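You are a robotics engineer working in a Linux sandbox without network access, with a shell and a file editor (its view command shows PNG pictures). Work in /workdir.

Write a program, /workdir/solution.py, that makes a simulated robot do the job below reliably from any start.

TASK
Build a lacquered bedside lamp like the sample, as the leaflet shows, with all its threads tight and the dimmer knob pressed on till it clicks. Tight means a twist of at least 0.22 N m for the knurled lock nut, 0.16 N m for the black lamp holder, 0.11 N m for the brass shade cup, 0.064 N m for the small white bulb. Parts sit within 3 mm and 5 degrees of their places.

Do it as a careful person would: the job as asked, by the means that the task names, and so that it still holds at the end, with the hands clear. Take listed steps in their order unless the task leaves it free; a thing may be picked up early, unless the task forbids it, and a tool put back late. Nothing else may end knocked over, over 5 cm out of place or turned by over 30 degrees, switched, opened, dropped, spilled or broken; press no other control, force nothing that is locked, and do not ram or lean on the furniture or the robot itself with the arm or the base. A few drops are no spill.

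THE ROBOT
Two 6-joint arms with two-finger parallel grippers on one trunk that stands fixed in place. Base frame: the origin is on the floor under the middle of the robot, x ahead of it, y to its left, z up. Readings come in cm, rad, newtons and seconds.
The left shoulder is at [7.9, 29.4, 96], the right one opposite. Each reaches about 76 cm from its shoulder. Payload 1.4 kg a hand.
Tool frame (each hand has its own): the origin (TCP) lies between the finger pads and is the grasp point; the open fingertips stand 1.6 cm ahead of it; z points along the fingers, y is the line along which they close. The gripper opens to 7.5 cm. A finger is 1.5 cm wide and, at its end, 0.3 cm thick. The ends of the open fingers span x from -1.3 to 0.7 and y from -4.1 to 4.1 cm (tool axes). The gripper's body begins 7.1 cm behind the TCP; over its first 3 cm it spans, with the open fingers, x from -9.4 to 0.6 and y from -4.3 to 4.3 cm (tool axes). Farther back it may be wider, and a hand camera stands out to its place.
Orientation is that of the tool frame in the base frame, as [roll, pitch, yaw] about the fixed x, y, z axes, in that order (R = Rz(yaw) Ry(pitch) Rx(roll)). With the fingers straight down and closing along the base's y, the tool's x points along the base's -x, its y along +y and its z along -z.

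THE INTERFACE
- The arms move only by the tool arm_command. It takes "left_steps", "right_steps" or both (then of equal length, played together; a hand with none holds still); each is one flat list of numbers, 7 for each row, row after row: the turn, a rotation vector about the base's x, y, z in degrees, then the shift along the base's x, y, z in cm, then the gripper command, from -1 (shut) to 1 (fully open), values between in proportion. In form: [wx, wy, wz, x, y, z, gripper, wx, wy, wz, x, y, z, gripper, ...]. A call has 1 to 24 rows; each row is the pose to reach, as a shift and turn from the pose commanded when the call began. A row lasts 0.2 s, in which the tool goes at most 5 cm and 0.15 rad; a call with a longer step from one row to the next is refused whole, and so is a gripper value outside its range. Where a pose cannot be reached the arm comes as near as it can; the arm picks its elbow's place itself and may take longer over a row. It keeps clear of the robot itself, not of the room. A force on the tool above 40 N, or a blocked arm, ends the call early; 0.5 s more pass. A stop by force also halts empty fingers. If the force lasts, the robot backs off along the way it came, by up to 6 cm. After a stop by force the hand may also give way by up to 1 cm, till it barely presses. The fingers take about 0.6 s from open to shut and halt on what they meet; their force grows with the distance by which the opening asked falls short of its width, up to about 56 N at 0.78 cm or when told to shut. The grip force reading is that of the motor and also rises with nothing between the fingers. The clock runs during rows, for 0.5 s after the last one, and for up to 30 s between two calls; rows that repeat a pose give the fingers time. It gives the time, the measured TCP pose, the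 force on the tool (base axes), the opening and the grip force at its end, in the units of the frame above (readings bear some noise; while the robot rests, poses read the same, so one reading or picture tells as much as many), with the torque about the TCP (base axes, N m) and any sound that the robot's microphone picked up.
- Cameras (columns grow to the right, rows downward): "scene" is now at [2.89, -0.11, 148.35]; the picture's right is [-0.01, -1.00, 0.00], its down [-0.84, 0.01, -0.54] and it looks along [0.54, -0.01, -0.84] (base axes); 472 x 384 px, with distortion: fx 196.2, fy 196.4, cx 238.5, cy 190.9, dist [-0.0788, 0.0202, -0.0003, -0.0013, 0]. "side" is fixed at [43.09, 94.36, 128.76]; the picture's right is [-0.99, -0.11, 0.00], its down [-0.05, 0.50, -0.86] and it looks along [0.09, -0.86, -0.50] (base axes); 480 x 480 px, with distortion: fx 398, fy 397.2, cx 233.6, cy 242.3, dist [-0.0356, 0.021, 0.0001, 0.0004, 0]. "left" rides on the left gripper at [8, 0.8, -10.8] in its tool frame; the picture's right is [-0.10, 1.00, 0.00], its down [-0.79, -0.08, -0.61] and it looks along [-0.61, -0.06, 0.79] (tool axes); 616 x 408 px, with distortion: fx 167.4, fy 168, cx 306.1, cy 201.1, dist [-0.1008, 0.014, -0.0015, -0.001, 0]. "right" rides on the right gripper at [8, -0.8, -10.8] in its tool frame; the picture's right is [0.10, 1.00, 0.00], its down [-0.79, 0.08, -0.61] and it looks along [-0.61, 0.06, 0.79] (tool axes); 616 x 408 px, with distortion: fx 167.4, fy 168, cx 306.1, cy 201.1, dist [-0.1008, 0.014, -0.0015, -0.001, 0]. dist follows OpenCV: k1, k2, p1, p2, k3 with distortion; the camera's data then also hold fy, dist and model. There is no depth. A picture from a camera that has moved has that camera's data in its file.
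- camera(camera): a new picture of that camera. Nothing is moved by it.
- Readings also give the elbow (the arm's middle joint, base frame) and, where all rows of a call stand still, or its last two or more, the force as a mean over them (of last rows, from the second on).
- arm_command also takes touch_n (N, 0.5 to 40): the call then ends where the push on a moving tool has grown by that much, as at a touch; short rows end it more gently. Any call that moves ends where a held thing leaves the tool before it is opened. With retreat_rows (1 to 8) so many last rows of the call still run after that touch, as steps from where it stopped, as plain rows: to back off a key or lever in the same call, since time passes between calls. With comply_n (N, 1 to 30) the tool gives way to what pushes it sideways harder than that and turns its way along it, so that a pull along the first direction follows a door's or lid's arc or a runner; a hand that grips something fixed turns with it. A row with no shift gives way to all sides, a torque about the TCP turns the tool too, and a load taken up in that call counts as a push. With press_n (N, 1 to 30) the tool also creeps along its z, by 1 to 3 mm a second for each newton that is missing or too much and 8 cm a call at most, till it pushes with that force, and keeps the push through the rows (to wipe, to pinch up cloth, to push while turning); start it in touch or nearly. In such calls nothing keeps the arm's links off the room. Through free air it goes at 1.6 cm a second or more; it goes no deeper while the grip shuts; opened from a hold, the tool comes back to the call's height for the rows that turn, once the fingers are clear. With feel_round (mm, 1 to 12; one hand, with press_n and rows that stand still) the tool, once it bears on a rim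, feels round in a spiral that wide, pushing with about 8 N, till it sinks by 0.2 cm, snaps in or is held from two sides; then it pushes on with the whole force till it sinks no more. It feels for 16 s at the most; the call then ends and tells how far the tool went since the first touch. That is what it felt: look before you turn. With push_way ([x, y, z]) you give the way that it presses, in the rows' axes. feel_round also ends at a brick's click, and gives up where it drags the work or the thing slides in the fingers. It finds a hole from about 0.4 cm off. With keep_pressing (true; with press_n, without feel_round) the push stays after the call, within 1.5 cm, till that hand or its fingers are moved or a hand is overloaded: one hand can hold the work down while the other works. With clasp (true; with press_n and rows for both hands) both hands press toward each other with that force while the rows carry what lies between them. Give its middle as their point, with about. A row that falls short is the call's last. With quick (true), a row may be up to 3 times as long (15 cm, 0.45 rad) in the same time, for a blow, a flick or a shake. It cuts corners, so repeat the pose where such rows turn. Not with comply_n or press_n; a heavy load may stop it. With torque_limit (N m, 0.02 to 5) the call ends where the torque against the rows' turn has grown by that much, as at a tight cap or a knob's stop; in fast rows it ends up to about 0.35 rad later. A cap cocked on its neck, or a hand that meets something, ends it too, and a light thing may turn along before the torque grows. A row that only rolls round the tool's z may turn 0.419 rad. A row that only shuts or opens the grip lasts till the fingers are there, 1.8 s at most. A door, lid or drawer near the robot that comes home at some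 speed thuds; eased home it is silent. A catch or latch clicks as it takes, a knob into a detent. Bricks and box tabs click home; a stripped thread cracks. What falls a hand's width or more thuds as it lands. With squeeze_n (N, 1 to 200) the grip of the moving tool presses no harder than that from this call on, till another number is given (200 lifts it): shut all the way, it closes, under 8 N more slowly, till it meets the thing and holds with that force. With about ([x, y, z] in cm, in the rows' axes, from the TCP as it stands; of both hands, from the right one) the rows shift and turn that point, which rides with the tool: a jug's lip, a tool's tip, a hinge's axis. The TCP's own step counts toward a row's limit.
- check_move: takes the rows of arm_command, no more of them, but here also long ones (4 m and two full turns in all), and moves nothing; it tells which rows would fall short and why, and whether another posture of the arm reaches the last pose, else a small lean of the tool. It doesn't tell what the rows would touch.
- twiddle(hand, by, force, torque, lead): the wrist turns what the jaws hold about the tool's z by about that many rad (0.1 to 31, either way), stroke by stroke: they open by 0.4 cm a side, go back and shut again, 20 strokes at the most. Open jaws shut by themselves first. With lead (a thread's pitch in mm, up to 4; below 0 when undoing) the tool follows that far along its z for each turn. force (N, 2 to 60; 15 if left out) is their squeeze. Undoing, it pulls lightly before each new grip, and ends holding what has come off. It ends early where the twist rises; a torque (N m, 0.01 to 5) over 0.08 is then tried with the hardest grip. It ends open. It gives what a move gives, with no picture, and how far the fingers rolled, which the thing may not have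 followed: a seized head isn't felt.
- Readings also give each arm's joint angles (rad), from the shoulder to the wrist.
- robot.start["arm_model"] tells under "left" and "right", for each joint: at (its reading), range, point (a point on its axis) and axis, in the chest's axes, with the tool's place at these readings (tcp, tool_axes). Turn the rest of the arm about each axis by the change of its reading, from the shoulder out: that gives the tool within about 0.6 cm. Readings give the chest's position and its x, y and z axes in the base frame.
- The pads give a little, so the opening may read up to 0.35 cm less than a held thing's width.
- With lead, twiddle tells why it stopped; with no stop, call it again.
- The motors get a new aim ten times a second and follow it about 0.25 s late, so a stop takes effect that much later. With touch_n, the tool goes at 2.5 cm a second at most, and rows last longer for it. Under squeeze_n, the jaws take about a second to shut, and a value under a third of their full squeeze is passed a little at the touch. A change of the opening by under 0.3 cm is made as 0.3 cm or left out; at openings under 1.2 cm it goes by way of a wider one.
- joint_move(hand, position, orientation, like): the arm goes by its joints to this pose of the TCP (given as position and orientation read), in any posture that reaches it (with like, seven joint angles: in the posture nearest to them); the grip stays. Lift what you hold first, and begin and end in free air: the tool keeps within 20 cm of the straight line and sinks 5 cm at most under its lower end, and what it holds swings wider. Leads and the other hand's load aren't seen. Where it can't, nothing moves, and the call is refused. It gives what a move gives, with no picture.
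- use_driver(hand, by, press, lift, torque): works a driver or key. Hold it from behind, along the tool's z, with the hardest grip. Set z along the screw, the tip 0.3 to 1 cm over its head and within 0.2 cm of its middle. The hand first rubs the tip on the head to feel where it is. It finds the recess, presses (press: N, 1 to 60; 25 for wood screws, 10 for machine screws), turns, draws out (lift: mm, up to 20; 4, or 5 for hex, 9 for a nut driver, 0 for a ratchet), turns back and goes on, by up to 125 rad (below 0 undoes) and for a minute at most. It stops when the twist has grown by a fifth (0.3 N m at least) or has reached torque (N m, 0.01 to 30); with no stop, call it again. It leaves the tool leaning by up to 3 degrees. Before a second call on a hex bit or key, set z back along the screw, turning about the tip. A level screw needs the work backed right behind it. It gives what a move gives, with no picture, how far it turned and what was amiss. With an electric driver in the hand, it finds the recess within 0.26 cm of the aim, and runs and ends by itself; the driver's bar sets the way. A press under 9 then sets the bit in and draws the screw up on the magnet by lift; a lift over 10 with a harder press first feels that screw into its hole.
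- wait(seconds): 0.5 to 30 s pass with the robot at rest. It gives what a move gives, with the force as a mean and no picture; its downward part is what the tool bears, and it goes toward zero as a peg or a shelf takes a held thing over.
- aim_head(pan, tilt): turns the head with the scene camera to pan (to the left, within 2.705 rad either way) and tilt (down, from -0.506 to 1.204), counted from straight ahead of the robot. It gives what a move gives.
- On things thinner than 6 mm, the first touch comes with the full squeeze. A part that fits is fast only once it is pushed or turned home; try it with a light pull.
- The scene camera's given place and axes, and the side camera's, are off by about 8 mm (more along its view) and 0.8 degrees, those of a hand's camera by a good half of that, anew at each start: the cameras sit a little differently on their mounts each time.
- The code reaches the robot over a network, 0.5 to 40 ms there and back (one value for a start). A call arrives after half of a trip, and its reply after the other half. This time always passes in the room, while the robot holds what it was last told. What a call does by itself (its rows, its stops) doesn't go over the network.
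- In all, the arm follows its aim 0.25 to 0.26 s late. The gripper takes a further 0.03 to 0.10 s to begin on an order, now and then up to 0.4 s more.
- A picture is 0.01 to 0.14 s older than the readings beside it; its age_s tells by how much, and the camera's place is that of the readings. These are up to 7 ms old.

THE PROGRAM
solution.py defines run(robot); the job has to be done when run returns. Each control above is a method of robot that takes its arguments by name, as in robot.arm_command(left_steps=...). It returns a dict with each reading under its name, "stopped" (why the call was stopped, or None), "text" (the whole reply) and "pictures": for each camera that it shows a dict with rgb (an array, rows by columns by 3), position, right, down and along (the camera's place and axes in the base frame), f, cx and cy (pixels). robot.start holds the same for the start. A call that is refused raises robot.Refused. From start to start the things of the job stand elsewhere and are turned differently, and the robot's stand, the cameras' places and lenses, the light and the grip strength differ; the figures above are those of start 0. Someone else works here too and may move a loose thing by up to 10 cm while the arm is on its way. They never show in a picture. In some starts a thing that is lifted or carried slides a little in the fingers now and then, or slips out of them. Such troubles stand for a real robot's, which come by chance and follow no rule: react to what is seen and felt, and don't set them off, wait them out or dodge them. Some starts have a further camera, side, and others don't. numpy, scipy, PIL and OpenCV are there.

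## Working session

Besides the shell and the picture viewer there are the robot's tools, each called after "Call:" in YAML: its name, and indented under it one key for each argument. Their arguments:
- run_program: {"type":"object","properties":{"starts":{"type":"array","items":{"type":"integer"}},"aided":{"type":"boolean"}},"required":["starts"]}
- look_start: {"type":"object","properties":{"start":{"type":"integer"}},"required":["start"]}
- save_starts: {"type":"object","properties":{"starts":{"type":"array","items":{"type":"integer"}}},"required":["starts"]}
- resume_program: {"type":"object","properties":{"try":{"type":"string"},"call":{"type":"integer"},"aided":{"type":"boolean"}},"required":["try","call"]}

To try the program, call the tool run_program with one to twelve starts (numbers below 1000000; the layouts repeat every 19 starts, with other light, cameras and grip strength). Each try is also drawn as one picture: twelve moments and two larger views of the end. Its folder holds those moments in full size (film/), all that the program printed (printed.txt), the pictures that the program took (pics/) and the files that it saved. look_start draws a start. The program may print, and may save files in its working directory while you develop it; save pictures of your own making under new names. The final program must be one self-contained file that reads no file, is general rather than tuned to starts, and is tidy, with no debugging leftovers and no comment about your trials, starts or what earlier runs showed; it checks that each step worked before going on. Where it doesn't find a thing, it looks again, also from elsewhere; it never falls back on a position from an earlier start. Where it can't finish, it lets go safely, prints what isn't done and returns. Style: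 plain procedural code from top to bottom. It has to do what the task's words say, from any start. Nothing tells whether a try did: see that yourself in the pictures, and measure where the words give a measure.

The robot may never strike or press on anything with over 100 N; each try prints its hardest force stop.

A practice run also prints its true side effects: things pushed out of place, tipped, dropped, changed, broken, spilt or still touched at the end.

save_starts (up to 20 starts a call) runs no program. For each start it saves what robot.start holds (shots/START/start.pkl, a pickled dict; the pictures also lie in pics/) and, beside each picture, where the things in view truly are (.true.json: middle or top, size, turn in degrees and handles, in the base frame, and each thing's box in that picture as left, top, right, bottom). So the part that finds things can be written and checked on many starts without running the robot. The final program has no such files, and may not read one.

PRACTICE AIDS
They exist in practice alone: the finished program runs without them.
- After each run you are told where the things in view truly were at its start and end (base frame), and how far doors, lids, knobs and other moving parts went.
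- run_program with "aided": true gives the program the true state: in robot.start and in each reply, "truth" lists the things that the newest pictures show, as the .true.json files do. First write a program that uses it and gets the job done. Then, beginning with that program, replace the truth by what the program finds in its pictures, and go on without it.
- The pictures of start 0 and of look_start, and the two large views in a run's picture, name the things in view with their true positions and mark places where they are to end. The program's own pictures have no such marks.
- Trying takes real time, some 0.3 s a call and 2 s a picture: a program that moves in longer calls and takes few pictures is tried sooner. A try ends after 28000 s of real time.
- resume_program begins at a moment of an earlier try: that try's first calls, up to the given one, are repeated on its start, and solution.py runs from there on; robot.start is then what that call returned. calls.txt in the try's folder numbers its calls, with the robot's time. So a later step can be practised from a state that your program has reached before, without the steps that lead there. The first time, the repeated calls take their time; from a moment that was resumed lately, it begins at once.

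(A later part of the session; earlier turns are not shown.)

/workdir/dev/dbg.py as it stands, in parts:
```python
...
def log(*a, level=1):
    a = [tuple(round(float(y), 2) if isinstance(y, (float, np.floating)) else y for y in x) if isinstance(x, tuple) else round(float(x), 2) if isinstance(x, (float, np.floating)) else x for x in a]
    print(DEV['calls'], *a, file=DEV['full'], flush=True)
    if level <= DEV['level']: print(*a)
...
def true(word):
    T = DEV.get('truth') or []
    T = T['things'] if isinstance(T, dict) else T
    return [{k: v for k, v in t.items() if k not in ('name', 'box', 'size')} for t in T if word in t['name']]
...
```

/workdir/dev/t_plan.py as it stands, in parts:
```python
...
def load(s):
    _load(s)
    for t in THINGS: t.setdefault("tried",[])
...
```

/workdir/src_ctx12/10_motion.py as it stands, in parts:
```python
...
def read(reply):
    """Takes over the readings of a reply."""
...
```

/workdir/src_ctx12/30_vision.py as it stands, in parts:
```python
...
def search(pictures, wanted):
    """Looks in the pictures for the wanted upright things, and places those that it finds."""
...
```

```bash
cd /workdir
python3 - <<'E'
import json,glob
for s in (0,2,3,6):
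    f=sorted(glob.glob(f'/workdir/shots/{s}/**/*scene.true.json',recursive=True))[0]
    T=json.load(open(f)); T=T['things'] if isinstance(T,dict) else T
    for t in T:
        if 'disc' in t['name'] or 'spacer' in t['name']: print(s,t)
print([ (t['name'],t['size']) for t in T])
E
python3 - <<'E'
import pickle,glob,re
for d in sorted(glob.glob('/workdir/runs/02[147]_start*')):
    try: txt=open(d+'/full.txt').read()
    except: continue
    m=re.search(r'tight nut \d+ (\d+)',txt)
    if not m: continue
    L=pickle.load(open(d+'/log.pkl','rb'))
    T=[r['truth'] for c,name,kw,r,_ in L if name=='camera' and kw['camera']=='scene' and r.get('truth')][-1]
    T=T['things'] if isinstance(T,dict) else T
    print(d[14:],m.group(1),[(t['name'].split()[-1],t['centre'][2]) for t in T if 'disc' in t['name'] or 'spacer' in t['name']])
E
```

```text
0 {'name': 'yellow disc', 'centre': [44.5, 44.5, 74.4], 'size': [4.9, 4.7, 0.9], 'yaw': -46.0, 'tilt': 0, 'foot_top_z': [74.0, 74.9], 'box': [131, 197, 142, 207]}
0 {'name': 'brass spacer', 'centre': [56.9, 34.2, 74.4], 'size': [2.6, 2.5, 0.8], 'yaw': 66.0, 'tilt': 0, 'foot_top_z': [74.0, 74.8]}
0 {'name': 'brass spacer', 'centre': [52.7, 41.0, 74.4], 'size': [2.6, 2.5, 0.8], 'yaw': 56.0, 'tilt': 0, 'foot_top_z': [74.0, 74.8]}
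0 {'name': 'yellow disc', 'centre': [40.2, 31.5, 74.4], 'size': [4.9, 4.7, 0.9], 'yaw': -21.0, 'tilt': 0, 'foot_top_z': [74.0, 74.9], 'box': [157, 206, 169, 216]}
2 {'name': 'yellow disc', 'centre': [34.5, 37.1, 74.4], 'size': [4.9, 4.7, 0.9], 'yaw': 24.0, 'tilt': 0, 'foot_top_z': [74.0, 74.9], 'box': [134, 211, 149, 224]}
2 {'name': 'brass spacer', 'centre': [41.8, 34.4, 74.4], 'size': [2.6, 2.5, 0.8], 'yaw': -40.0, 'tilt': 0, 'foot_top_z': [74.0, 74.8], 'box': [150, 197, 158, 203]}
2 {'name': 'brass spacer', 'centre': [61.7, 15.9, 74.4], 'size': [2.6, 2.5, 0.8], 'yaw': -135.0, 'tilt': 0, 'foot_top_z': [74.0, 74.8], 'box': [206, 158, 213, 164]}
2 {'name': 'yellow disc', 'centre': [41.7, 45.7, 74.4], 'size': [4.9, 4.7, 0.9], 'yaw': -113.0, 'tilt': 0, 'foot_top_z': [74.0, 74.9], 'box': [118, 193, 132, 205]}
3 {'name': 'yellow disc', 'centre': [50.2, 38.7, 74.4], 'size': [4.9, 4.7, 0.9], 'yaw': 113.0, 'tilt': 0, 'foot_top_z': [74.0, 74.9], 'box': [157, 173, 168, 182]}
3 {'name': 'brass spacer', 'centre': [39.1, 15.6, 74.4], 'size': [2.6, 2.5, 0.8], 'yaw': 180.0, 'tilt': 0, 'foot_top_z': [74.0, 74.8], 'box': [206, 198, 212, 204]}
3 {'name': 'brass spacer', 'centre': [37.4, 10.9, 74.4], 'size': [2.6, 2.5, 0.8], 'yaw': 76.0, 'tilt': 0, 'foot_top_z': [74.0, 74.8], 'box': [216, 201, 223, 208]}
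3 {'name': 'yellow disc', 'centre': [51.6, 22.3, 74.4], 'size': [4.9, 4.7, 0.9], 'yaw': -150.0, 'tilt': 0, 'foot_top_z': [74.0, 74.9]}
6 {'name': 'yellow disc', 'centre': [28.3, 29.1, 74.4], 'size': [4.9, 4.7, 0.9], 'yaw': -65.0, 'tilt': 0, 'foot_top_z': [74.0, 74.9], 'box': [183, 201, 195, 212]}
6 {'name': 'brass spacer', 'centre': [29.8, 49.8, 74.4], 'size': [2.6, 2.5, 0.8], 'yaw': 106.0, 'tilt': 0, 'foot_top_z': [74.0, 74.8], 'box': [142, 187, 149, 193]}
6 {'name': 'brass spacer', 'centre': [47.8, 29.9, 74.4], 'size': [2.6, 2.5, 0.8], 'yaw': 29.0, 'tilt': 0, 'foot_top_z': [74.0, 74.8]}
6 {'name': 'yellow disc', 'centre': [32.5, 21.4, 74.4], 'size': [4.9, 4.7, 0.9], 'yaw': 94.0, 'tilt': 0, 'foot_top_z': [74.0, 74.9], 'box': [205, 196, 217, 209]}
[('red cone', [5.8, 5.5, 1.8]), ('yellow disc', [4.9, 4.7, 0.9]), ('green bead', [4.2, 4.0, 1.8]), ('brass spacer', [2.6, 2.5, 0.8]), ('black vase', [5.6, 5.3, 3.2]), ('brass spacer', [2.6, 2.5, 0.8]), ('red bead', [4.2, 4.0, 1.8]), ('yellow disc', [4.9, 4.7, 0.9]), ('blue bead', [4.2, 4.0, 1.8]), ('green neck', [3.8, 3.6, 1.4]), ('amber lamp shade', [5.2, 4.9, 7.8]), ('black shade crown', [5.8, 5.5, 2.1]), ('knurled lock nut', [3.0, 2.9, 0.9]), ('black lamp holder', [3.2, 3.0, 3.4]), ('brass shade cup', [5.9, 5.6, 1.4]), ('small white bulb', [2.7, 2.7, 5.6])]
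024_start0 2313 [('disc', 78.7), ('spacer', 85.3), ('spacer', 81.4), ('disc', 88.0)]
024_start13 2222 [('disc', 88.0), ('spacer', 81.4), ('spacer', 85.4), ('disc', 78.7)]
024_start14 2162 [('disc', 88.0), ('spacer', 81.4), ('spacer', 85.4), ('disc', 78.7)]
024_start15 2181 [('disc', 88.0), ('spacer', 85.4), ('spacer', 81.4), ('disc', 78.7)]
024_start16 2166 [('disc', 88.0), ('spacer', 81.4), ('spacer', 85.4), ('disc', 78.7)]
024_start17 2153 [('disc', 88.0), ('spacer', 81.4), ('spacer', 85.4), ('disc', 78.7)]
024_start18 2167 [('disc', 88.0), ('spacer', 85.4), ('spacer', 81.4), ('disc', 78.7)]
024_start5 2179 [('disc', 88.0), ('spacer', 85.4), ('spacer', 81.4), ('disc', 78.7)]
027_start1 2169 [('disc', 88.0), ('spacer', 81.4), ('spacer', 85.4), ('disc', 78.7)]
027_start11 2166 [('disc', 88.0), ('spacer', 81.4), ('spacer', 85.4), ('disc', 78.7)]
027_start12 2223 [('disc', 78.7), ('spacer', 85.4), ('spacer', 81.4), ('disc', 88.0)]
027_start15 2160 [('disc', 88.0), ('spacer', 85.4), ('spacer', 81.4), ('disc', 78.7)]
027_start2 2220 [('disc', 78.7), ('spacer', 85.4), ('spacer', 81.4), ('disc', 88.0)]
027_start3 2232 [('disc', 78.8), ('spacer', 85.5), ('spacer', 81.5), ('disc', 88.1)]
027_start4 2145 [('disc', 88.0), ('spacer', 81.4), ('spacer', 85.4), ('disc', 78.7)]
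027_start6 2226 [('disc', 78.7), ('spacer', 81.4), ('spacer', 85.4), ('disc', 88.0)]
027_start7 2148 [('disc', 88.0), ('spacer', 81.4), ('spacer', 85.4), ('disc', 78.7)]
027_start8 2232 [('disc', 78.7), ('spacer', 85.4), ('spacer', 81.4), ('disc', 88.0)]
027_start9 2142 [('disc', 88.0), ('spacer', 85.4), ('spacer', 81.4), ('disc', 78.7)]
```

```bash
cd /workdir; grep -hE "tight (holder|cup|bulb)" runs/031_start*/full.txt | sed 's/^[0-9]* *//' | sort -k2,2 -s | cut -c1-150; tail -25 runs/033_start13/full.txt | cut -c1-250; python3 - <<'E'
import pickle,glob,re,numpy as np
np.set_printoptions(precision=1,suppress=True,linewidth=220)
for d in sorted(glob.glob('/workdir/runs/033_start*')):
    txt=open(d+'/full.txt').read()
    c=int(re.search(r'^(\d+) +tight nut',txt,re.M).group(1)); f=int(re.findall(r'^(\d+) +free',txt,re.M)[0])
    L=pickle.load(open(d+'/log.pkl','rb'))
    g=lambda a,b:[(r[list(kw)[0].split('_')[0]+'_force']) for n,name,kw,r,_ in L if a<n<=b and name=='arm_command']
    print(d[14:],'free',np.array(g(f-9,f))[:,2],'tight',np.array(g(c-10,c))[:,2], np.array(g(c-6,c))[:,:2].mean(0)-np.array(g(f-7,f-2))[:,:2].mean(0))
E
```

```text
tight bulb 13 1092 48 6 [-0.01 -0.01  0.03  0.05  0.1   0.13  0.11  0.12  0.14  0.34  0.43] 
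tight bulb 13 1092 48 6 [0.05 0.01 0.02 0.04 0.1  0.04 0.09 0.11 0.18 0.29 0.25] 
tight bulb 13 1092 48 3 [0.04 0.04 0.03 0.03 0.1  0.09 0.12 0.1  0.12 0.27 0.21] 
tight bulb 13 1098 54 3 [ 0.06  0.01 -0.01  0.01  0.02  0.07  0.06  0.08  0.1   0.12  0.13  0.1   0.33  0.34] 
tight bulb 13 1086 42 12 [-0.05  0.02  0.    0.07  0.07  0.14  0.15  0.16  0.33  0.32] 
tight bulb 13 1092 48 3 [ 0.01 -0.02  0.02  0.07  0.11  0.13  0.1   0.13  0.12  0.1   0.31  0.38] 
tight bulb 13 1185 69 15 [-0.04 -0.01 -0.03 -0.02 -0.    0.03  0.05  0.06  0.09  0.1   0.13  0.13  0.15  0.14  0.27  0.3 ] 
tight bulb 13 1095 51 9 [0.03 0.05 0.05 0.03 0.05 0.09 0.06 0.13 0.09 0.14 0.14 0.38 0.31] 
tight bulb 13 1089 45 6 [0.05 0.04 0.07 0.07 0.12 0.11 0.1  0.15 0.07 0.14 0.32 0.32] 
tight bulb 13 1098 54 3 [ 0.02  0.02  0.07  0.05 -0.01  0.05  0.04  0.07  0.1   0.1   0.14  0.1   0.24  0.3 ] 
tight bulb 13 1089 45 6 [0.02 0.05 0.06 0.06 0.08 0.13 0.1  0.12 0.11 0.13 0.26 0.32] 
tight bulb 13 1089 45 6 [ 0.02 -0.01  0.03  0.1   0.08  0.11  0.11  0.11  0.15  0.33  0.34] 
tight cup 12 1101 57 15 [0.05 0.03 0.02 0.03 0.04 0.06 0.09 0.11 0.17 0.19 0.19 0.2  0.2  0.32 0.32] 
tight cup 12 1197 9 15 [0.19 0.42 0.65] 
tight cup 12 1170 54 15 [0.04 0.04 0.05 0.06 0.06 0.09 0.1  0.13 0.18 0.22 0.18 0.2  0.33 0.29] 
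tight cup 12 1326 66 12 [ 0.02  0.01  0.04 -0.02 -0.01  0.03  0.12  0.13  0.13  0.17  0.21  0.19  0.21  0.3   0.25] 
tight cup 12 1155 39 12 [0.04 0.04 0.11 0.19 0.16 0.2  0.2  0.2  0.26 0.33] 
tight cup 12 1203 15 9 [0.23 0.19 0.3  0.33] 
tight cup 12 1281 21 12 [0.12 0.18 0.18 0.19 0.29 0.26] 
tight cup 12 1233 45 9 [-0.01 -0.02  0.06  0.07  0.11  0.12  0.17  0.15  0.2   0.19  0.29  0.3 ] 
tight cup 12 1332 72 9 [0.02 0.03 0.01 0.02 0.09 0.01 0.04 0.09 0.09 0.11 0.12 0.16 0.18 0.2  0.19 0.17 0.28 0.32] 
tight cup 12 1104 60 9 [0.06 0.02 0.04 0.07 0.05 0.03 0.05 0.05 0.07 0.09 0.07 0.12 0.15 0.2  0.18 0.24 0.23] 
tight cup 12 1161 45 9 [0.02 0.02 0.07 0.07 0.09 0.1  0.15 0.14 0.17 0.21 0.24 0.29] 
tight cup 12 1239 51 9 [-0.   -0.    0.04  0.07  0.06  0.08  0.11  0.15  0.14  0.19  0.19  0.32  0.37] 
tight holder 11 1146 30 3 [0.06 0.07 0.09 0.16 0.18 0.19 0.22 0.3  0.28] 
tight holder 11 1089 45 12 [-0.    0.02  0.05  0.16  0.15  0.18  0.22  0.26  0.26  0.37  0.35] 
tight holder 11 1095 51 9 [0.01 0.04 0.01 0.04 0.14 0.11 0.18 0.19 0.28 0.26 0.3  0.34] 
tight holder 11 1101 57 9 [-0.03  0.01  0.02  0.05  0.02  0.04  0.1   0.12  0.15  0.19  0.22  0.28  0.31  0.32] 
tight holder 11 1089 45 9 [-0.    0.01  0.05  0.1   0.14  0.15  0.15  0.22  0.24  0.28  0.3 ] 
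tight holder 11 1092 48 6 [0.02 0.02 0.03 0.05 0.14 0.11 0.16 0.18 0.27 0.31 0.36] 
tight holder 11 1071 27 3 [0.03 0.1  0.11 0.21 0.22 0.3  0.3 ] 
tight holder 11 1098 54 9 [0.05 0.06 0.04 0.04 0.03 0.02 0.12 0.18 0.19 0.24 0.27 0.31 0.32] 
tight holder 11 1101 57 3 [0.07 0.06 0.04 0.03 0.05 0.03 0.07 0.08 0.14 0.19 0.21 0.21 0.29 0.31] 
tight holder 11 1071 27 9 [0.05 0.07 0.11 0.18 0.23 0.24 0.29 0.3 ] 
tight holder 11 1092 48 6 [0.05 0.04 0.05 0.04 0.03 0.01 0.06 0.13 0.17 0.22 0.26 0.29 0.31] 
tight holder 11 1098 54 6 [0.07 0.04 0.04 0.04 0.03 0.02 0.08 0.15 0.18 0.21 0.26 0.3  0.32] 
579     follow base 17 0.6 0.6 [ 0.    0.    1.   -0.    0.01  0.  ]
579     lamp (0.9, 30) [55.01  0.64] [-0.01  0.1   0.15]
588    tight nut 10 2217 21 3 [0.24 0.21 0.23 0.24 0.37 0.37] [([55.0, -0.2, 92.1], -24.0, 0)]
592     follow base 17 0.61 0.61 [ 0.    0.    1.   -0.    0.02  0.  ]
592 == checkpoint nut 10 call 592 t 980.3 real 2398
593 CLASS long 2217 {'nut': [(92.1, -24.0)], 'neck': [(90.9, -35.0)], 'cone': [(77.4, 20.0)], 'heard': ''}
596     follow base 17 0.61 0.62 [-0.   -0.    1.   -0.    0.02  0.  ]
596     lamp (0.91, 30) [55.01  0.64] [0.   0.03 0.1 ]
611   SLOW -36 -72 [-0.29 -0.31 -0.27 -0.28 -0.3  -0.23 -0.21 -0.26 -0.27 -0.25 -0.22 -0.24] {'nut': [(92.1, 45.0)], 'neck': [(91.0, -16.0)], 'cone': [(77.4, 20.0)], 'heard': ''}
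613     follow base 17 0.62 0.62 [ 0.    0.    1.   -0.01  0.02  0.  ]
613     lamp (0.93, 30) [55.01  0.64] [0.02 0.03 0.01]
628   SLOW -36 -72 [-0.14 -0.17 -0.15 -0.12 -0.13 -0.15 -0.18 -0.2  -0.19 -0.18 -0.22 -0.23] {'nut': [(92.2, 116.0)], 'neck': [(91.0, -13.0)], 'cone': [(77.4, 20.0)], 'heard': ''}
630     follow base 17 0.62 0.62 [ 0.   -0.    1.   -0.    0.02  0.  ]
630     lamp (0.93, 30) [55.    0.64] [0.06 0.19 0.07]
639    free [0.08 0.12 0.07 0.1  0.1  0.12 0.14 0.13 0.14]
641     follow base 17 0.62 0.62 [ 0.    0.    1.   -0.    0.02  0.  ]
641     lamp (0.93, 30) [55.    0.64] [-0.04  0.17  0.08]
660    window 2145 [0.06 0.07 0.05 0.04 0.03 0.02 0.04 0.04 0.05 0.05 0.06 0.07 0.02 0.06 0.07 0.07] [([55.0, -0.2, 92.1], 44.0, 0)]
662     follow base 17 0.62 0.62 [ 0.    0.    1.   -0.    0.02  0.  ]
662     lamp (0.92, 30) [55.    0.63] [-0.06  0.14  0.09]
688    window 2217 [0.11 0.13 0.11 0.16 0.15 0.12 0.13 0.19 0.11 0.17 0.19 0.18 0.23 0.17 0.2  0.17 0.21 0.28 0.24 0.2  0.27 0.19 0.19] [([55.0, -0.2, 92.1], -23.0, 0)]
690     follow base 17 0.62 0.62 [-0.    0.    1.   -0.01  0.02  0.  ]
690     lamp (0.92, 30) [54.99  0.62] [-0.09  0.12  0.03]
710    >> 710 arm_command ['stopped in row 4 (right hand): the held thing left the tool; the commanded pose is now the measured one']
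712 end 1138.8 real 3015
033_start0 free [-0.8 -0.8 -1.5 -0.4 -0.4  1.1 -0.8 -0.9 -0.3] tight [-0.6 -1.7 -1.2 -1.6 -0.8  0.   0.1  0.1 -0.4] [-0.3 -0.5]
033_start12 free [-0.9 -0.7 -0.9 -0.8 -0.5  0.  -1.4 -0.2  0.4] tight [ 1.   0.6 -0.3 -1.1  0.9 -1.4  0.   0.3  0.2] [6.  2.7]
033_start13 free [-0.2 -1.7 -0.9 -0.7 -0.5  0.1  0.8 -0.1 -0.8] tight [-0.2 -0.4 -0.5  0.2 -0.3  0.6  0.  -0.1] [6.2 3. ]
033_start15 free [-1.8  0.2 -0.6 -0.4 -0.7  0.9 -0.3 -0.3 -0.1] tight [ 0.5  0.6  0.1  0.  -0.1  0.3  0.4 -0.4 -0.3] [ 5.4 -3.2]
033_start18 free [-1.1 -0.7 -1.9 -0.8 -1.2  1.1 -1.1  0.3 -0.1] tight [-0.1 -0.8  0.3  0.   0.7 -1.3 -1.1 -0.3  1.1] [ 4.6 -3.8]
033_start2 free [-1.3 -1.2 -1.6 -1.  -0.8 -0.8  0.2  0.   0. ] tight [-0.1 -1.8 -3.8  0.3  0.1  0.   0.7  0.2 -0.2] [-2.4 -4.3]
033_start3 free [ 0.3 -1.  -1.7 -1.3  0.  -0.7 -0.8  0.5 -0.1] tight [-1.  -0.6  0.   0.   0.5 -0.5  5.4 -3.4  0.8] [3.1 1.6]
033_start6 free [-0.6 -1.1 -0.8 -1.7 -1.1 -0.6 -0.4 -0.2 -0.5] tight [-0.9  0.  -0.4 -0.4 -0.5 -0.4 -0.1  0.1 -2. ] [3.7 2.6]
033_start7 free [-0.6 -0.7 -1.  -1.6 -2.6  0.4 -0.1  0.1 -0.1] tight [ 0.3  0.1 -0.6 -0.8 -1.1 -0.4 -1.1 -0.7 -0.9] [5.5 2.8]
033_start8 free [ 0.1 -0.5 -1.2 -0.9 -1.4 -0.1 -0.6  0.2 -0.3] tight [-1.1  1.6  0.2 -1.  -0.5 -0.1 -0.2 -0.7  0.7] [5.  2.7]
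```

```bash
cd /workdir; ls; wc -l src/*
```

```text
dev
pics
runs
shots
solution.py
src
src_ctx10
src_ctx12
src_ctx5
src_ctx8
src_ctx9
start0
v
   119 src/10_motion.py
   244 src/20_belief.py
   562 src/30_vision.py
   302 src/40_moves.py
   424 src/50_pick.py
   476 src/60_build.py
  2127 total
```

```bash
cd /workdir; cat src/60_build.py
```

```text
# ---------------------------------------------------------------- putting on

# For the parts that do not just slip over the rod: the height of the rim that they go over or into, and how deep they are then in.
RIMS = {"nut": (ROD_TOP, 0.35), "holder": (ROD_TOP, 0.25), "cup": (HOLDER_TOP, 0.35), "bulb": (HOLDER_TOP, 0.35),
        "shade": (21.4, 0.4), "crown": (28.2, 0.4), "knob": (3.15, 0.2)}
# For the threaded parts: their turns and pitch, the twist that makes them tight, and the squeeze for tightening them.
THREADS = {"nut": (6, 0.15, 0.22, 45), "holder": (3, 0.15, 0.16, 45), "cup": (3, 0.2, 0.11, 22), "bulb": (3, 0.267, 0.064, 22)}


def rim_of(thing):
    """The middle of the rim that a thing goes over or into."""
    if thing["kind"] == "knob":
        return pin_top()
    if thing["kind"] == "crown":
        return apply(room_pose(first("shade"))[0], (RIMS["crown"][0] - first("shade")["level"]) * UP)
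    return on_lamp(RIMS.get(thing["kind"], [ROD_TOP])[0])


def seat_of(thing):
    """The frame on the lamp's base in which a thing rests; a threaded one as far down as it has been turned."""
    turns, pitch = THREADS.get(thing["kind"], (0, 0))[:2]
    place = pose_of(first("pin"))[:2, 3] if thing["kind"] == "knob" else (0, 0)
    return frame([*place, thing["level"] + pitch * max(0, turns - thing.get("turned", 0) / 360)])


def put_on_lamp(thing):
    sigma = [0.08, 0.08, 0.1, 0.02, 0.02, 0] if thing["kind"] in ("shade", "crown") else [0.04, 0.04, 0.1, 0, 0, 0]
    put(thing, seat_of(thing), sigma, "base")


def is_seated(thing):
    if thing["on"] != "base":
        return False
    error = np.linalg.inv(seat_of(thing)) @ pose_of(thing)
    return np.linalg.norm(error[:3, 3]) < 0.7 and error[2, 2] > np.cos(0.12)


def carry_over(hand, thing):
    """Carries the held thing to a little over where it goes on."""
    thing.update(carried=True, turned=0)
    above = approach_pose(hand, thing, pose_of(thing))
    if thing["kind"] == "knob":
        travel(hand, posture_for(hand, above @ frame([0, 0, -4])))
        glide(hand, above)
    else:
        travel(hand, posture_for(hand, above))


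def line_up(hand, thing, offset):
    """Brings the held thing upright to just above its rim, by the pictures of both hands."""
    base = first("base")
    for _ in range(5):
        pose, goal = room_pose(thing)[0], rim_of(thing) + 0.7 * UP
        if np.linalg.norm(goal - pose[:3, 3]) > 0.9 or pose[2, 2] < np.cos(0.035):
            glide(hand, upright_pose(pose_of(thing), goal, hand_heading(hand)))
        watch(other(hand), rim_of(thing))
        relax(hand)
        loosen(thing["name"], [0.05, 0.03, 0.05, 0, 0.003, 0])
        loosen(base["name"], [0.03, 0.03, 0, 0, 0, 0])
        pictures = look(HANDS, [(thing, SLIDE), (base, SHIFT)])
        pose, goal = room_pose(thing)[0], rim_of(thing) + 0.7 * UP + offset
        miss = np.linalg.norm((goal - pose[:3, 3])[:2])
        log("  over", *[p["match"].get(t["name"]) for p in pictures for t in (thing, base)], value(thing["name"]), on_lamp(0)[:2], miss, pose[:2, 2])  #D
        log("   absent", [shows_colour([p], thing["kind"], room_pose(base)[0] @ seat_of(thing)) for p in pictures], level=2)  #D
        if fit_of(pictures, base) < 0.3:
            raise Trouble("the lamp is not where it was")
        if pose[2, 2] < 0:
            raise Trouble(f"the {thing['kind']} is upside down")
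        if pose[2, 2] > np.cos(0.045) and settle(hand, pose_of(thing)[:3, 3], goal, 0.05, 0.35) and miss < 0.4:
            return


def comes_away(hand):
    """Pulls lightly upward, and tells whether the hand has risen. A thing that has taken its thread holds it back."""
    height = tool_now(hand)[2, 3]
    sink(hand, -1.7)
    log("  pulled", tool_now(hand)[2, 3] - height)  #D
    if tool_now(hand)[2, 3] - height > 0.6:
        return True
    relax(hand)
    return False


def set_over(hand, thing):
    """Lines the held thing up and lowers it till its foot is well under the rim; tries round about if it is held up."""
    depth = RIMS.get(thing["kind"], (ROD_TOP, 0.33))[1]
    for attempt in range(9):
        line_up(hand, thing, 0.09 * np.sqrt(attempt) * level_way(137.5 * attempt))
        sink(hand, (room_pose(thing)[0][:3, 3] - rim_of(thing))[2] + depth + 0.5)
        for help_in in ("wiggle", "push", "wiggle", "push", None):
            sunk = rim_of(thing) - room_pose(thing)[0][:3, 3]
            log("  sunk", sunk, (ARM[hand]["command"] - ARM[hand]["motor"])[1] * 1000, probe(thing))  #D
            if sunk[2] > depth * (1 - 0.05 * attempt) and np.hypot(*sunk[:2]) < 0.6:
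                return
            if help_in == "wiggle":
                wiggle(hand)
            elif help_in == "push" and sunk[2] > 0.1:
                sink(hand, 0.8)
        if not comes_away(hand) and thing["kind"] in THREADS:
            return
    raise Trouble(f"the {thing['kind']} does not go into its place")


def lower(hand, thing, height):
    """Takes the held thing down to a height on the lamp, if it is still above that, and sets it upright again."""
    foot = room_pose(thing)[0][:3, 3]
    foot[2] = min(foot[2], on_lamp(height)[2])
    glide(hand, upright_pose(pose_of(thing), foot, hand_heading(hand)), 0.35)


def bring_to_rest(hand, thing):
    """Lowers the held thing, with next to no force, till it rests on its seat."""
    height = seat_of(thing)[2, 3]
    if room_pose(thing)[0][2, 3] > on_lamp(height + 0.5)[2]:
        lower(hand, thing, height + 0.35)
    for _ in range(3):
        sink(hand, np.clip(room_pose(thing)[0][2, 3] - on_lamp(height - 0.4)[2], 0.3, 1.0))
        log("  rest", on_lamp(height) - room_pose(thing)[0][:3, 3], room_pose(thing)[0][:2, 2], (ARM[hand]["command"] - ARM[hand]["motor"])[1] * 1000, probe(thing))  #D
        if room_pose(thing)[0][2, 3] < on_lamp(height + 0.12)[2]:
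            return


def set_on(thing):
    """Sets a part into the rim under it, or slips it down the rod as far as the hand can go."""
    hand = fetch(thing)
    carry_over(hand, thing)
    set_over(hand, thing)
    if thing["kind"] in RIMS:
        bring_to_rest(hand, thing)
    else:
        tool = tool_now(hand)
        lower(hand, thing, max(thing["level"] + 0.15, ROD_TOP + 1.5 - 7.1 / max(-tool[2, 2], 0.6), ROD_TOP + 8.5 - body_height(tool)))
    set_jaws(hand, GRIPS[thing["kind"]][0] + 1.4)
    put_on_lamp(thing)
    back_off(hand)


def check_seated(thing):
    """Looks whether a part that has been let go on the lamp is there, and the shade or the crown whether it stands straight."""
    watch(other(STATE["busy"]), rim_of(thing))
    loosen(first("base")["name"], [0.05, 0.05, 0, 0, 0, 0])
    pictures = look(HANDS, [(thing, TOPPLE)] * (thing["kind"] in RIMS))
    shares = [shows_colour([picture], thing["kind"], room_pose(thing)[0]) for picture in pictures]
    log("  placed", thing["name"], [p["match"].get(thing["name"]) for p in pictures], shares, value(thing["name"]), on_lamp(0)[:2], true(thing["kind"].split()[-1]) if DEV.get("probe") else "")  #D
    if max(shares) < 0.3:
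        lose(thing)
        raise Trouble(f"the {thing['kind']} is not to be seen on the lamp")
    if not is_seated(thing):
        raise Trouble(f"the {thing['kind']} sits crooked")


# ---------------------------------------------------------------- threads

# Parts are turned by swinging the hand round the lamp, up to 54 degrees either way. It takes hold on their flats, 36 degrees apart.
SWING, FLAT = 54, 36


def ramp(angle, pace):
    """The angles, row by row, of a turn that starts and ends gently."""
    count = int(abs(angle) / pace) + 3
    speeds = np.minimum(np.minimum(np.arange(1, count + 1) / 2, np.arange(count, 0, -1) / 3), 1)
    return angle * np.cumsum(speeds) / speeds.sum()


def turning_pose(hand, thing, angle):
    """The tool frame for turning a thing on the lamp, at an angle from the shoulder's bearing."""
    return grip_pose(thing, 68, shoulder_bearing(hand, on_lamp(0)) + angle)


def stand_by(hand):
    """Brings a hand to where it sees the lamp's base and is out of the way of the other one's strokes."""
    for angle, tilt in ((75, 15), (68, 25), (60, 35), (50, 35)):
        heading = -angle * side_of(hand)
        goal = posture_for(hand, hand_pose(on_lamp(21) - 24 * level_way(heading), tilt, heading))
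        if is_clear(hand, goal, 1.0):
            break
    travel(hand, goal)
    relax(hand)
    look([hand])


def follow_lamp(hand):
    """Looks with a hand that stands by whether the lamp has shifted."""
    loosen(first("base")["name"], [0.1, 0.1, 0, 0, 0, 0])
    look([hand], [(first("base"), SHIFT)])


def swing_open(hand, thing, angles):
    """Takes the open hand round a thing on the lamp through those angles."""
    ARM[hand]["grip"] = grip_for(GRIPS[thing["kind"]][0] + 2)
    trace(hand, [frame(STATE["miss"]) @ turning_pose(hand, thing, angle) for angle in angles])


def swing_back(hand, thing, angle):
    """Swings the open hand to where a stroke begins, and learns by how much it misses that place."""
    now = hand_heading(hand) - shoulder_bearing(hand, on_lamp(0))
    swing_open(hand, thing, now + ramp(angle - now, 7.8))
    STATE["miss"] = np.clip(STATE["miss"] + 0.6 * (turning_pose(hand, thing, angle) - tool_now(hand))[:3, 3], -0.4, 0.4)
    follow_lamp(other(hand))
    log("    lamp", DEV["last"]["match"].get(first("base")["name"]), on_lamp(0)[:2], STATE["miss"], level=2)  #D


def turn_by(hand, start, angles):
    """Turns the shut hand clockwise from a frame, about the lamp's axis, which then lies just between the jaws."""
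    axis = apply(start, apply(np.linalg.inv(start), on_lamp(0) + (start[2, 3] - TABLE) * UP) * [1, 0, 1])
    trace(hand, [turn_about(axis, -np.radians(angle) * UP) @ start for angle in angles])


def note_turn(thing, angle):
    thing["turned"] += angle
    thing["anchor"] = seat_of(thing)


def twist_on_lamp(hand):
    """The torque about the lamp's axis that the arm's motors give, joint friction included."""
    reply = STATE["reply"]
    return reply[hand + "_wrist_torque"][2] + np.cross(tool_now(hand)[:3, 3] - on_lamp(0), reply[hand + "_force"])[2] / 100


def try_pull(hand, thing, held):
    """Pulls lightly at a thing on the lamp. If it has not taken its thread, it comes away and is then held in that frame."""
    if comes_away(hand):
        put(thing, held, [0.1, 0.05, 0.1, 0.005, 0.02, 0.005], hand)
        lift(hand, thing)
    log("  after pull", probe(thing))  #D


def start_thread(hand, thing):
    """Sets the held thing on its thread and gives it a first turn."""
    carry_over(hand, thing)
    set_over(hand, thing)
    bring_to_rest(hand, thing)
    stand_by(other(hand))
    held = pose_of(thing)
    put_on_lamp(thing)
    note_turn(thing, FLAT)
    turn_by(hand, raised(tool_now(hand), -0.5), ramp(FLAT, 3))
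    try_pull(hand, thing, held)


def take_again(thing):
    """Takes hold of a threaded thing that is on the lamp already and pulls at it. Gives the hand."""
    hand = min(HANDS, key=lambda each: abs(shoulder_bearing(each, on_lamp(0))) + whim(15))
    STATE["busy"], ARM[hand]["grip"] = hand, grip_for(GRIPS[thing["kind"]][0] + 2)
    stand_by(other(hand))
    travel(hand, posture_for(hand, turning_pose(hand, thing, 0) @ frame([0, 0, -6])))
    follow_lamp(hand)
    glide(hand, turning_pose(hand, thing, 0))
    settle(hand, np.zeros(3), turning_pose(hand, thing, 0)[:3, 3], 0.2, 0.15)
    take_hold(hand, thing, 25)
    try_pull(hand, thing, held_frame(thing, tool_now(hand)))
    return hand


def run_down(hand, thing):
    """Screws a thing down in long strokes, with a light grip, to a little short of its seat."""
    readings = []
    while (left := 360 * THREADS[thing["kind"]][0] - FLAT - thing["turned"]) > 10:
        begin = SWING - (SWING + thing["turned"]) % FLAT
        angle = min(left, begin + SWING)
        swing_back(hand, thing, begin)
        take_hold(hand, thing, 12)
        note_turn(thing, angle)
        turn_by(hand, tool_now(hand), ramp(angle, 7.8))
        readings.append(twist_on_lamp(hand))
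        log("   stroke", STATE["reply"]["t"], thing["turned"], on_lamp(0)[:2], ARM[hand]["width"], readings[-1], np.array(STATE["reply"][hand + "_force"]), probe(thing))  #D
        if readings[-1] > np.median(readings) + 0.15:
            return


def free_twist(hand, thing):
    """The twist that the arm's own friction takes as it turns by two flats, as a polynomial of the angle turned."""
    angles, readings = np.arange(8, 2 * FLAT + 1, 8), []
    swing_back(hand, thing, FLAT)
    for angle in angles:
        swing_open(hand, thing, [FLAT - angle + 4, FLAT - angle])
        readings.append(twist_on_lamp(hand))
    log("   free", np.array(readings))  #D
    return np.polyfit(angles, readings, 2)


def tighten(hand, thing):
    """Turns a thing on in small steps till the twist is amply enough, or has been enough over a long turn."""
    need, squeeze = THREADS[thing["kind"]][2:]
    friction, firm_turn = free_twist(hand, thing), 0
    for _ in range(10):
        swing_back(hand, thing, FLAT)
        take_hold(hand, thing, squeeze)
        start, angle, readings = tool_now(hand), 0, [0]
        while angle < 2 * FLAT:
            step = 3 if readings[-1] > 0.05 or firm_turn or angle % 6 else 6
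            turn_by(hand, start, [angle + step / 2, angle + step])
            note_turn(thing, step)
            angle += step
            readings.append(twist_on_lamp(hand) - np.polyval(friction, angle))
            firm_turn += step * (min(readings[-2:]) > need + 0.06)
            if min(readings[-2:]) > need + 0.12 or firm_turn > 15:
                log("   tight", thing["name"], thing["turned"], angle, firm_turn, np.array(readings[1:]), probe(thing), level=0)  #D
                return
        log("   window", thing["turned"], np.array(readings[1:]), probe(thing))  #D
    raise Trouble(f"the {thing['kind']} does not get tight")


def screw_on(thing):
    hand = take_again(thing) if thing["on"] == "base" else fetch(thing)
    for _ in range(4):
        if thing["on"] == hand:
            start_thread(hand, thing)
    if thing["on"] == hand:
        raise Trouble(f"the {thing['kind']} does not take its thread")
    STATE["miss"] = np.zeros(3)
    set_jaws(hand, GRIPS[thing["kind"]][0] + 2)
    glide(hand, turning_pose(hand, thing, hand_heading(hand) - shoulder_bearing(hand, on_lamp(0))))
    run_down(hand, thing)
    tighten(hand, thing)
    note_turn(thing, 360)
    set_jaws(hand, GRIPS[thing["kind"]][0] + 2)
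    back_off(hand)
    follow_lamp(other(hand))


# ---------------------------------------------------------------- the knob

STIFFNESS = np.array([80, 80, 80, 10, 10, 10])


def look_for_pin():
    """Finds the knob's pin on the base from several sides."""
    pictures, front = [], on_lamp(2.5, np.array([-4.7, 0, 0]))
    THINGS[:] = [thing for thing in THINGS if thing["kind"] != "pin"]
    forget_wobbles()
    for hand in HANDS:
        STATE["busy"], ARM[hand]["grip"] = hand, 1.0
        for back, rise, tilt, swing in np.array([(7, 7, 35, 0), (7, 3, 42, 15)]) + whim([1, 1, 3, 15]):
            heading = shoulder_bearing(hand, front) + swing * side_of(hand)
            goal = posture_for(hand, hand_pose(front - back * level_way(heading) + rise * UP, tilt, heading))
            if is_clear(hand, goal, 1.0):
                travel(hand, goal)
                pictures.append(photograph(hand))
    adjust(pictures)
    pose = find_pin(pictures)
    keep_pictures(pictures[-1:], pictures)  #D
    if pose is None:
        raise Trouble("the knob's pin is not to be seen")
    THINGS.append(dict(name="pin", kind="pin", level=0))
    put(first("pin"), pose, [0.07, 0.07, 0.03, 0, 0, 0], "base")


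def has_clicked():
    return "snap" in STATE["heard"] or "click" in STATE["heard"]


def press_home(hand):
    """Presses down with the fingertips, harder and harder, till something clicks."""
    start = ARM[hand]["motor"]
    tool, axes, points = chain(hand, start)
    push = 0.12 * level_way(hand_heading(hand)) - UP
    per_newton = np.cross(axes, apply(tool, [0.5, 0, 1.3]) - points) @ push / 100 / STIFFNESS
    with contextlib.suppress(Trouble):
        for force in range(4, 35, 3):
            send(hand, [start + share * per_newton for share in (force - 1.5, force, force)])
            log("   press", force, STATE["reply"][hand + "_force"], apply(tool_now(hand), [0.7, 0, 1.6]) - pin_top(), ARM[hand]["width"], STATE["heard"])  #D
            if has_clicked():
                break
        send(hand, [start + share * per_newton for share in np.linspace(force, 0, 5)])


def fit_knob(knob):
    """Sets the knob on its pin and presses it home."""
    if first("pin") is None or knob["anchor"] is None or off_axis(room_pose(knob)[0]) > 7:
        look_for_pin()
    hand = fetch(knob)
    carry_over(hand, knob)
    STATE["heard"] = ""
    set_over(hand, knob)
    bring_to_rest(hand, knob)
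    put_on_lamp(knob)
    for _ in range(3):
        take_hold(hand, knob, 55)
        press_home(hand)
        set_jaws(hand, GRIPS["knob"][0] + 1.4)
        if has_clicked():
            back_off(hand)
            return
        glide(hand, raised(grip_pose(knob, 50, hand_heading(hand)), 0.3))
    lose(knob)
    raise Trouble("the knob does not click")


# ---------------------------------------------------------------- the job

def free_hand(hand):
    """Sets down what a hand holds, or else opens it and takes it a little away."""
    thing = held_thing(hand)
    if thing:
        set_jaws(hand, 0)
        if not grips(hand, thing):
            lose(thing)
        elif thing["kind"] in THREADS and off_axis(room_pose(thing)[0]) < 2 and not comes_away(hand):
            put_on_lamp(thing)
        else:
            lift(hand, thing)
            set_down(hand, thing)
            return
    set_jaws(hand, max(ARM[hand]["width"] + 2, 4))
    with contextlib.suppress(Trouble):
        if off_axis(tool_now(hand)) < 7:
            back_off(hand)
        else:
            glide(hand, drawn_up(tool_now(hand), 4))


def recover(thing):
    """Frees the working hand and looks where everything is. A part that was lost on its way may have slid into its place."""
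    with contextlib.suppress(Trouble):
        park(other(STATE["busy"]))
    free_hand(STATE["busy"])
    survey()
    if thing.get("carried") and thing["on"] == "table" and (thing["anchor"] is None or off_axis(pose_of(thing)) < 1):
        put_on_lamp(thing)


def find_everything():
    """Looks over the table till all things are found, three times at most."""
    for retries in range(3):
        STATE["retries"] = retries
        reset_belief()
        survey()
        log("missing", [thing["kind"] for thing in THINGS if thing["anchor"] is None], level=0)  #D
        if all(thing["anchor"] is not None for thing in THINGS):
            return
    if first("base")["anchor"] is None:
        raise Trouble("the lamp's base is not to be seen")


def build_in(thing):
    """Puts a part on the lamp and checks it; tries again where something goes wrong."""
    for retries in range(8):
        STATE["retries"] = retries
        try:
            if retries:
                recover(thing)
            if thing["kind"] in THREADS:
                screw_on(thing)
            elif thing["kind"] == "knob":
                fit_knob(thing)
            else:
                if not is_seated(thing):
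                    set_on(thing)
                check_seated(thing)
            return
        except Trouble as trouble:
            print(f"Trouble with the {thing['kind']}: {trouble}")
            log("TROUBLE", thing["name"], STATE["reply"]["t"], trouble, level=2)  #D
    raise Trouble(f"the {thing['kind']} could not be put on")


def run(robot):
    set_up_arms(robot)
    done = 0
    try:
        find_everything()
        for thing in THINGS[:len(PARTS)]:
            build_in(thing)
            checkpoint(thing["name"])  #D
            done += 1
        print("The lamp is built.")
    except Trouble as trouble:
        print(f"Stopped: {trouble}. Not done: {', '.join(kind for kind, _ in PARTS[done:])}.")
        with contextlib.suppress(Trouble):
            free_hand(STATE["busy"])
    for hand in HANDS:
        with contextlib.suppress(Trouble):
            park(hand)
```

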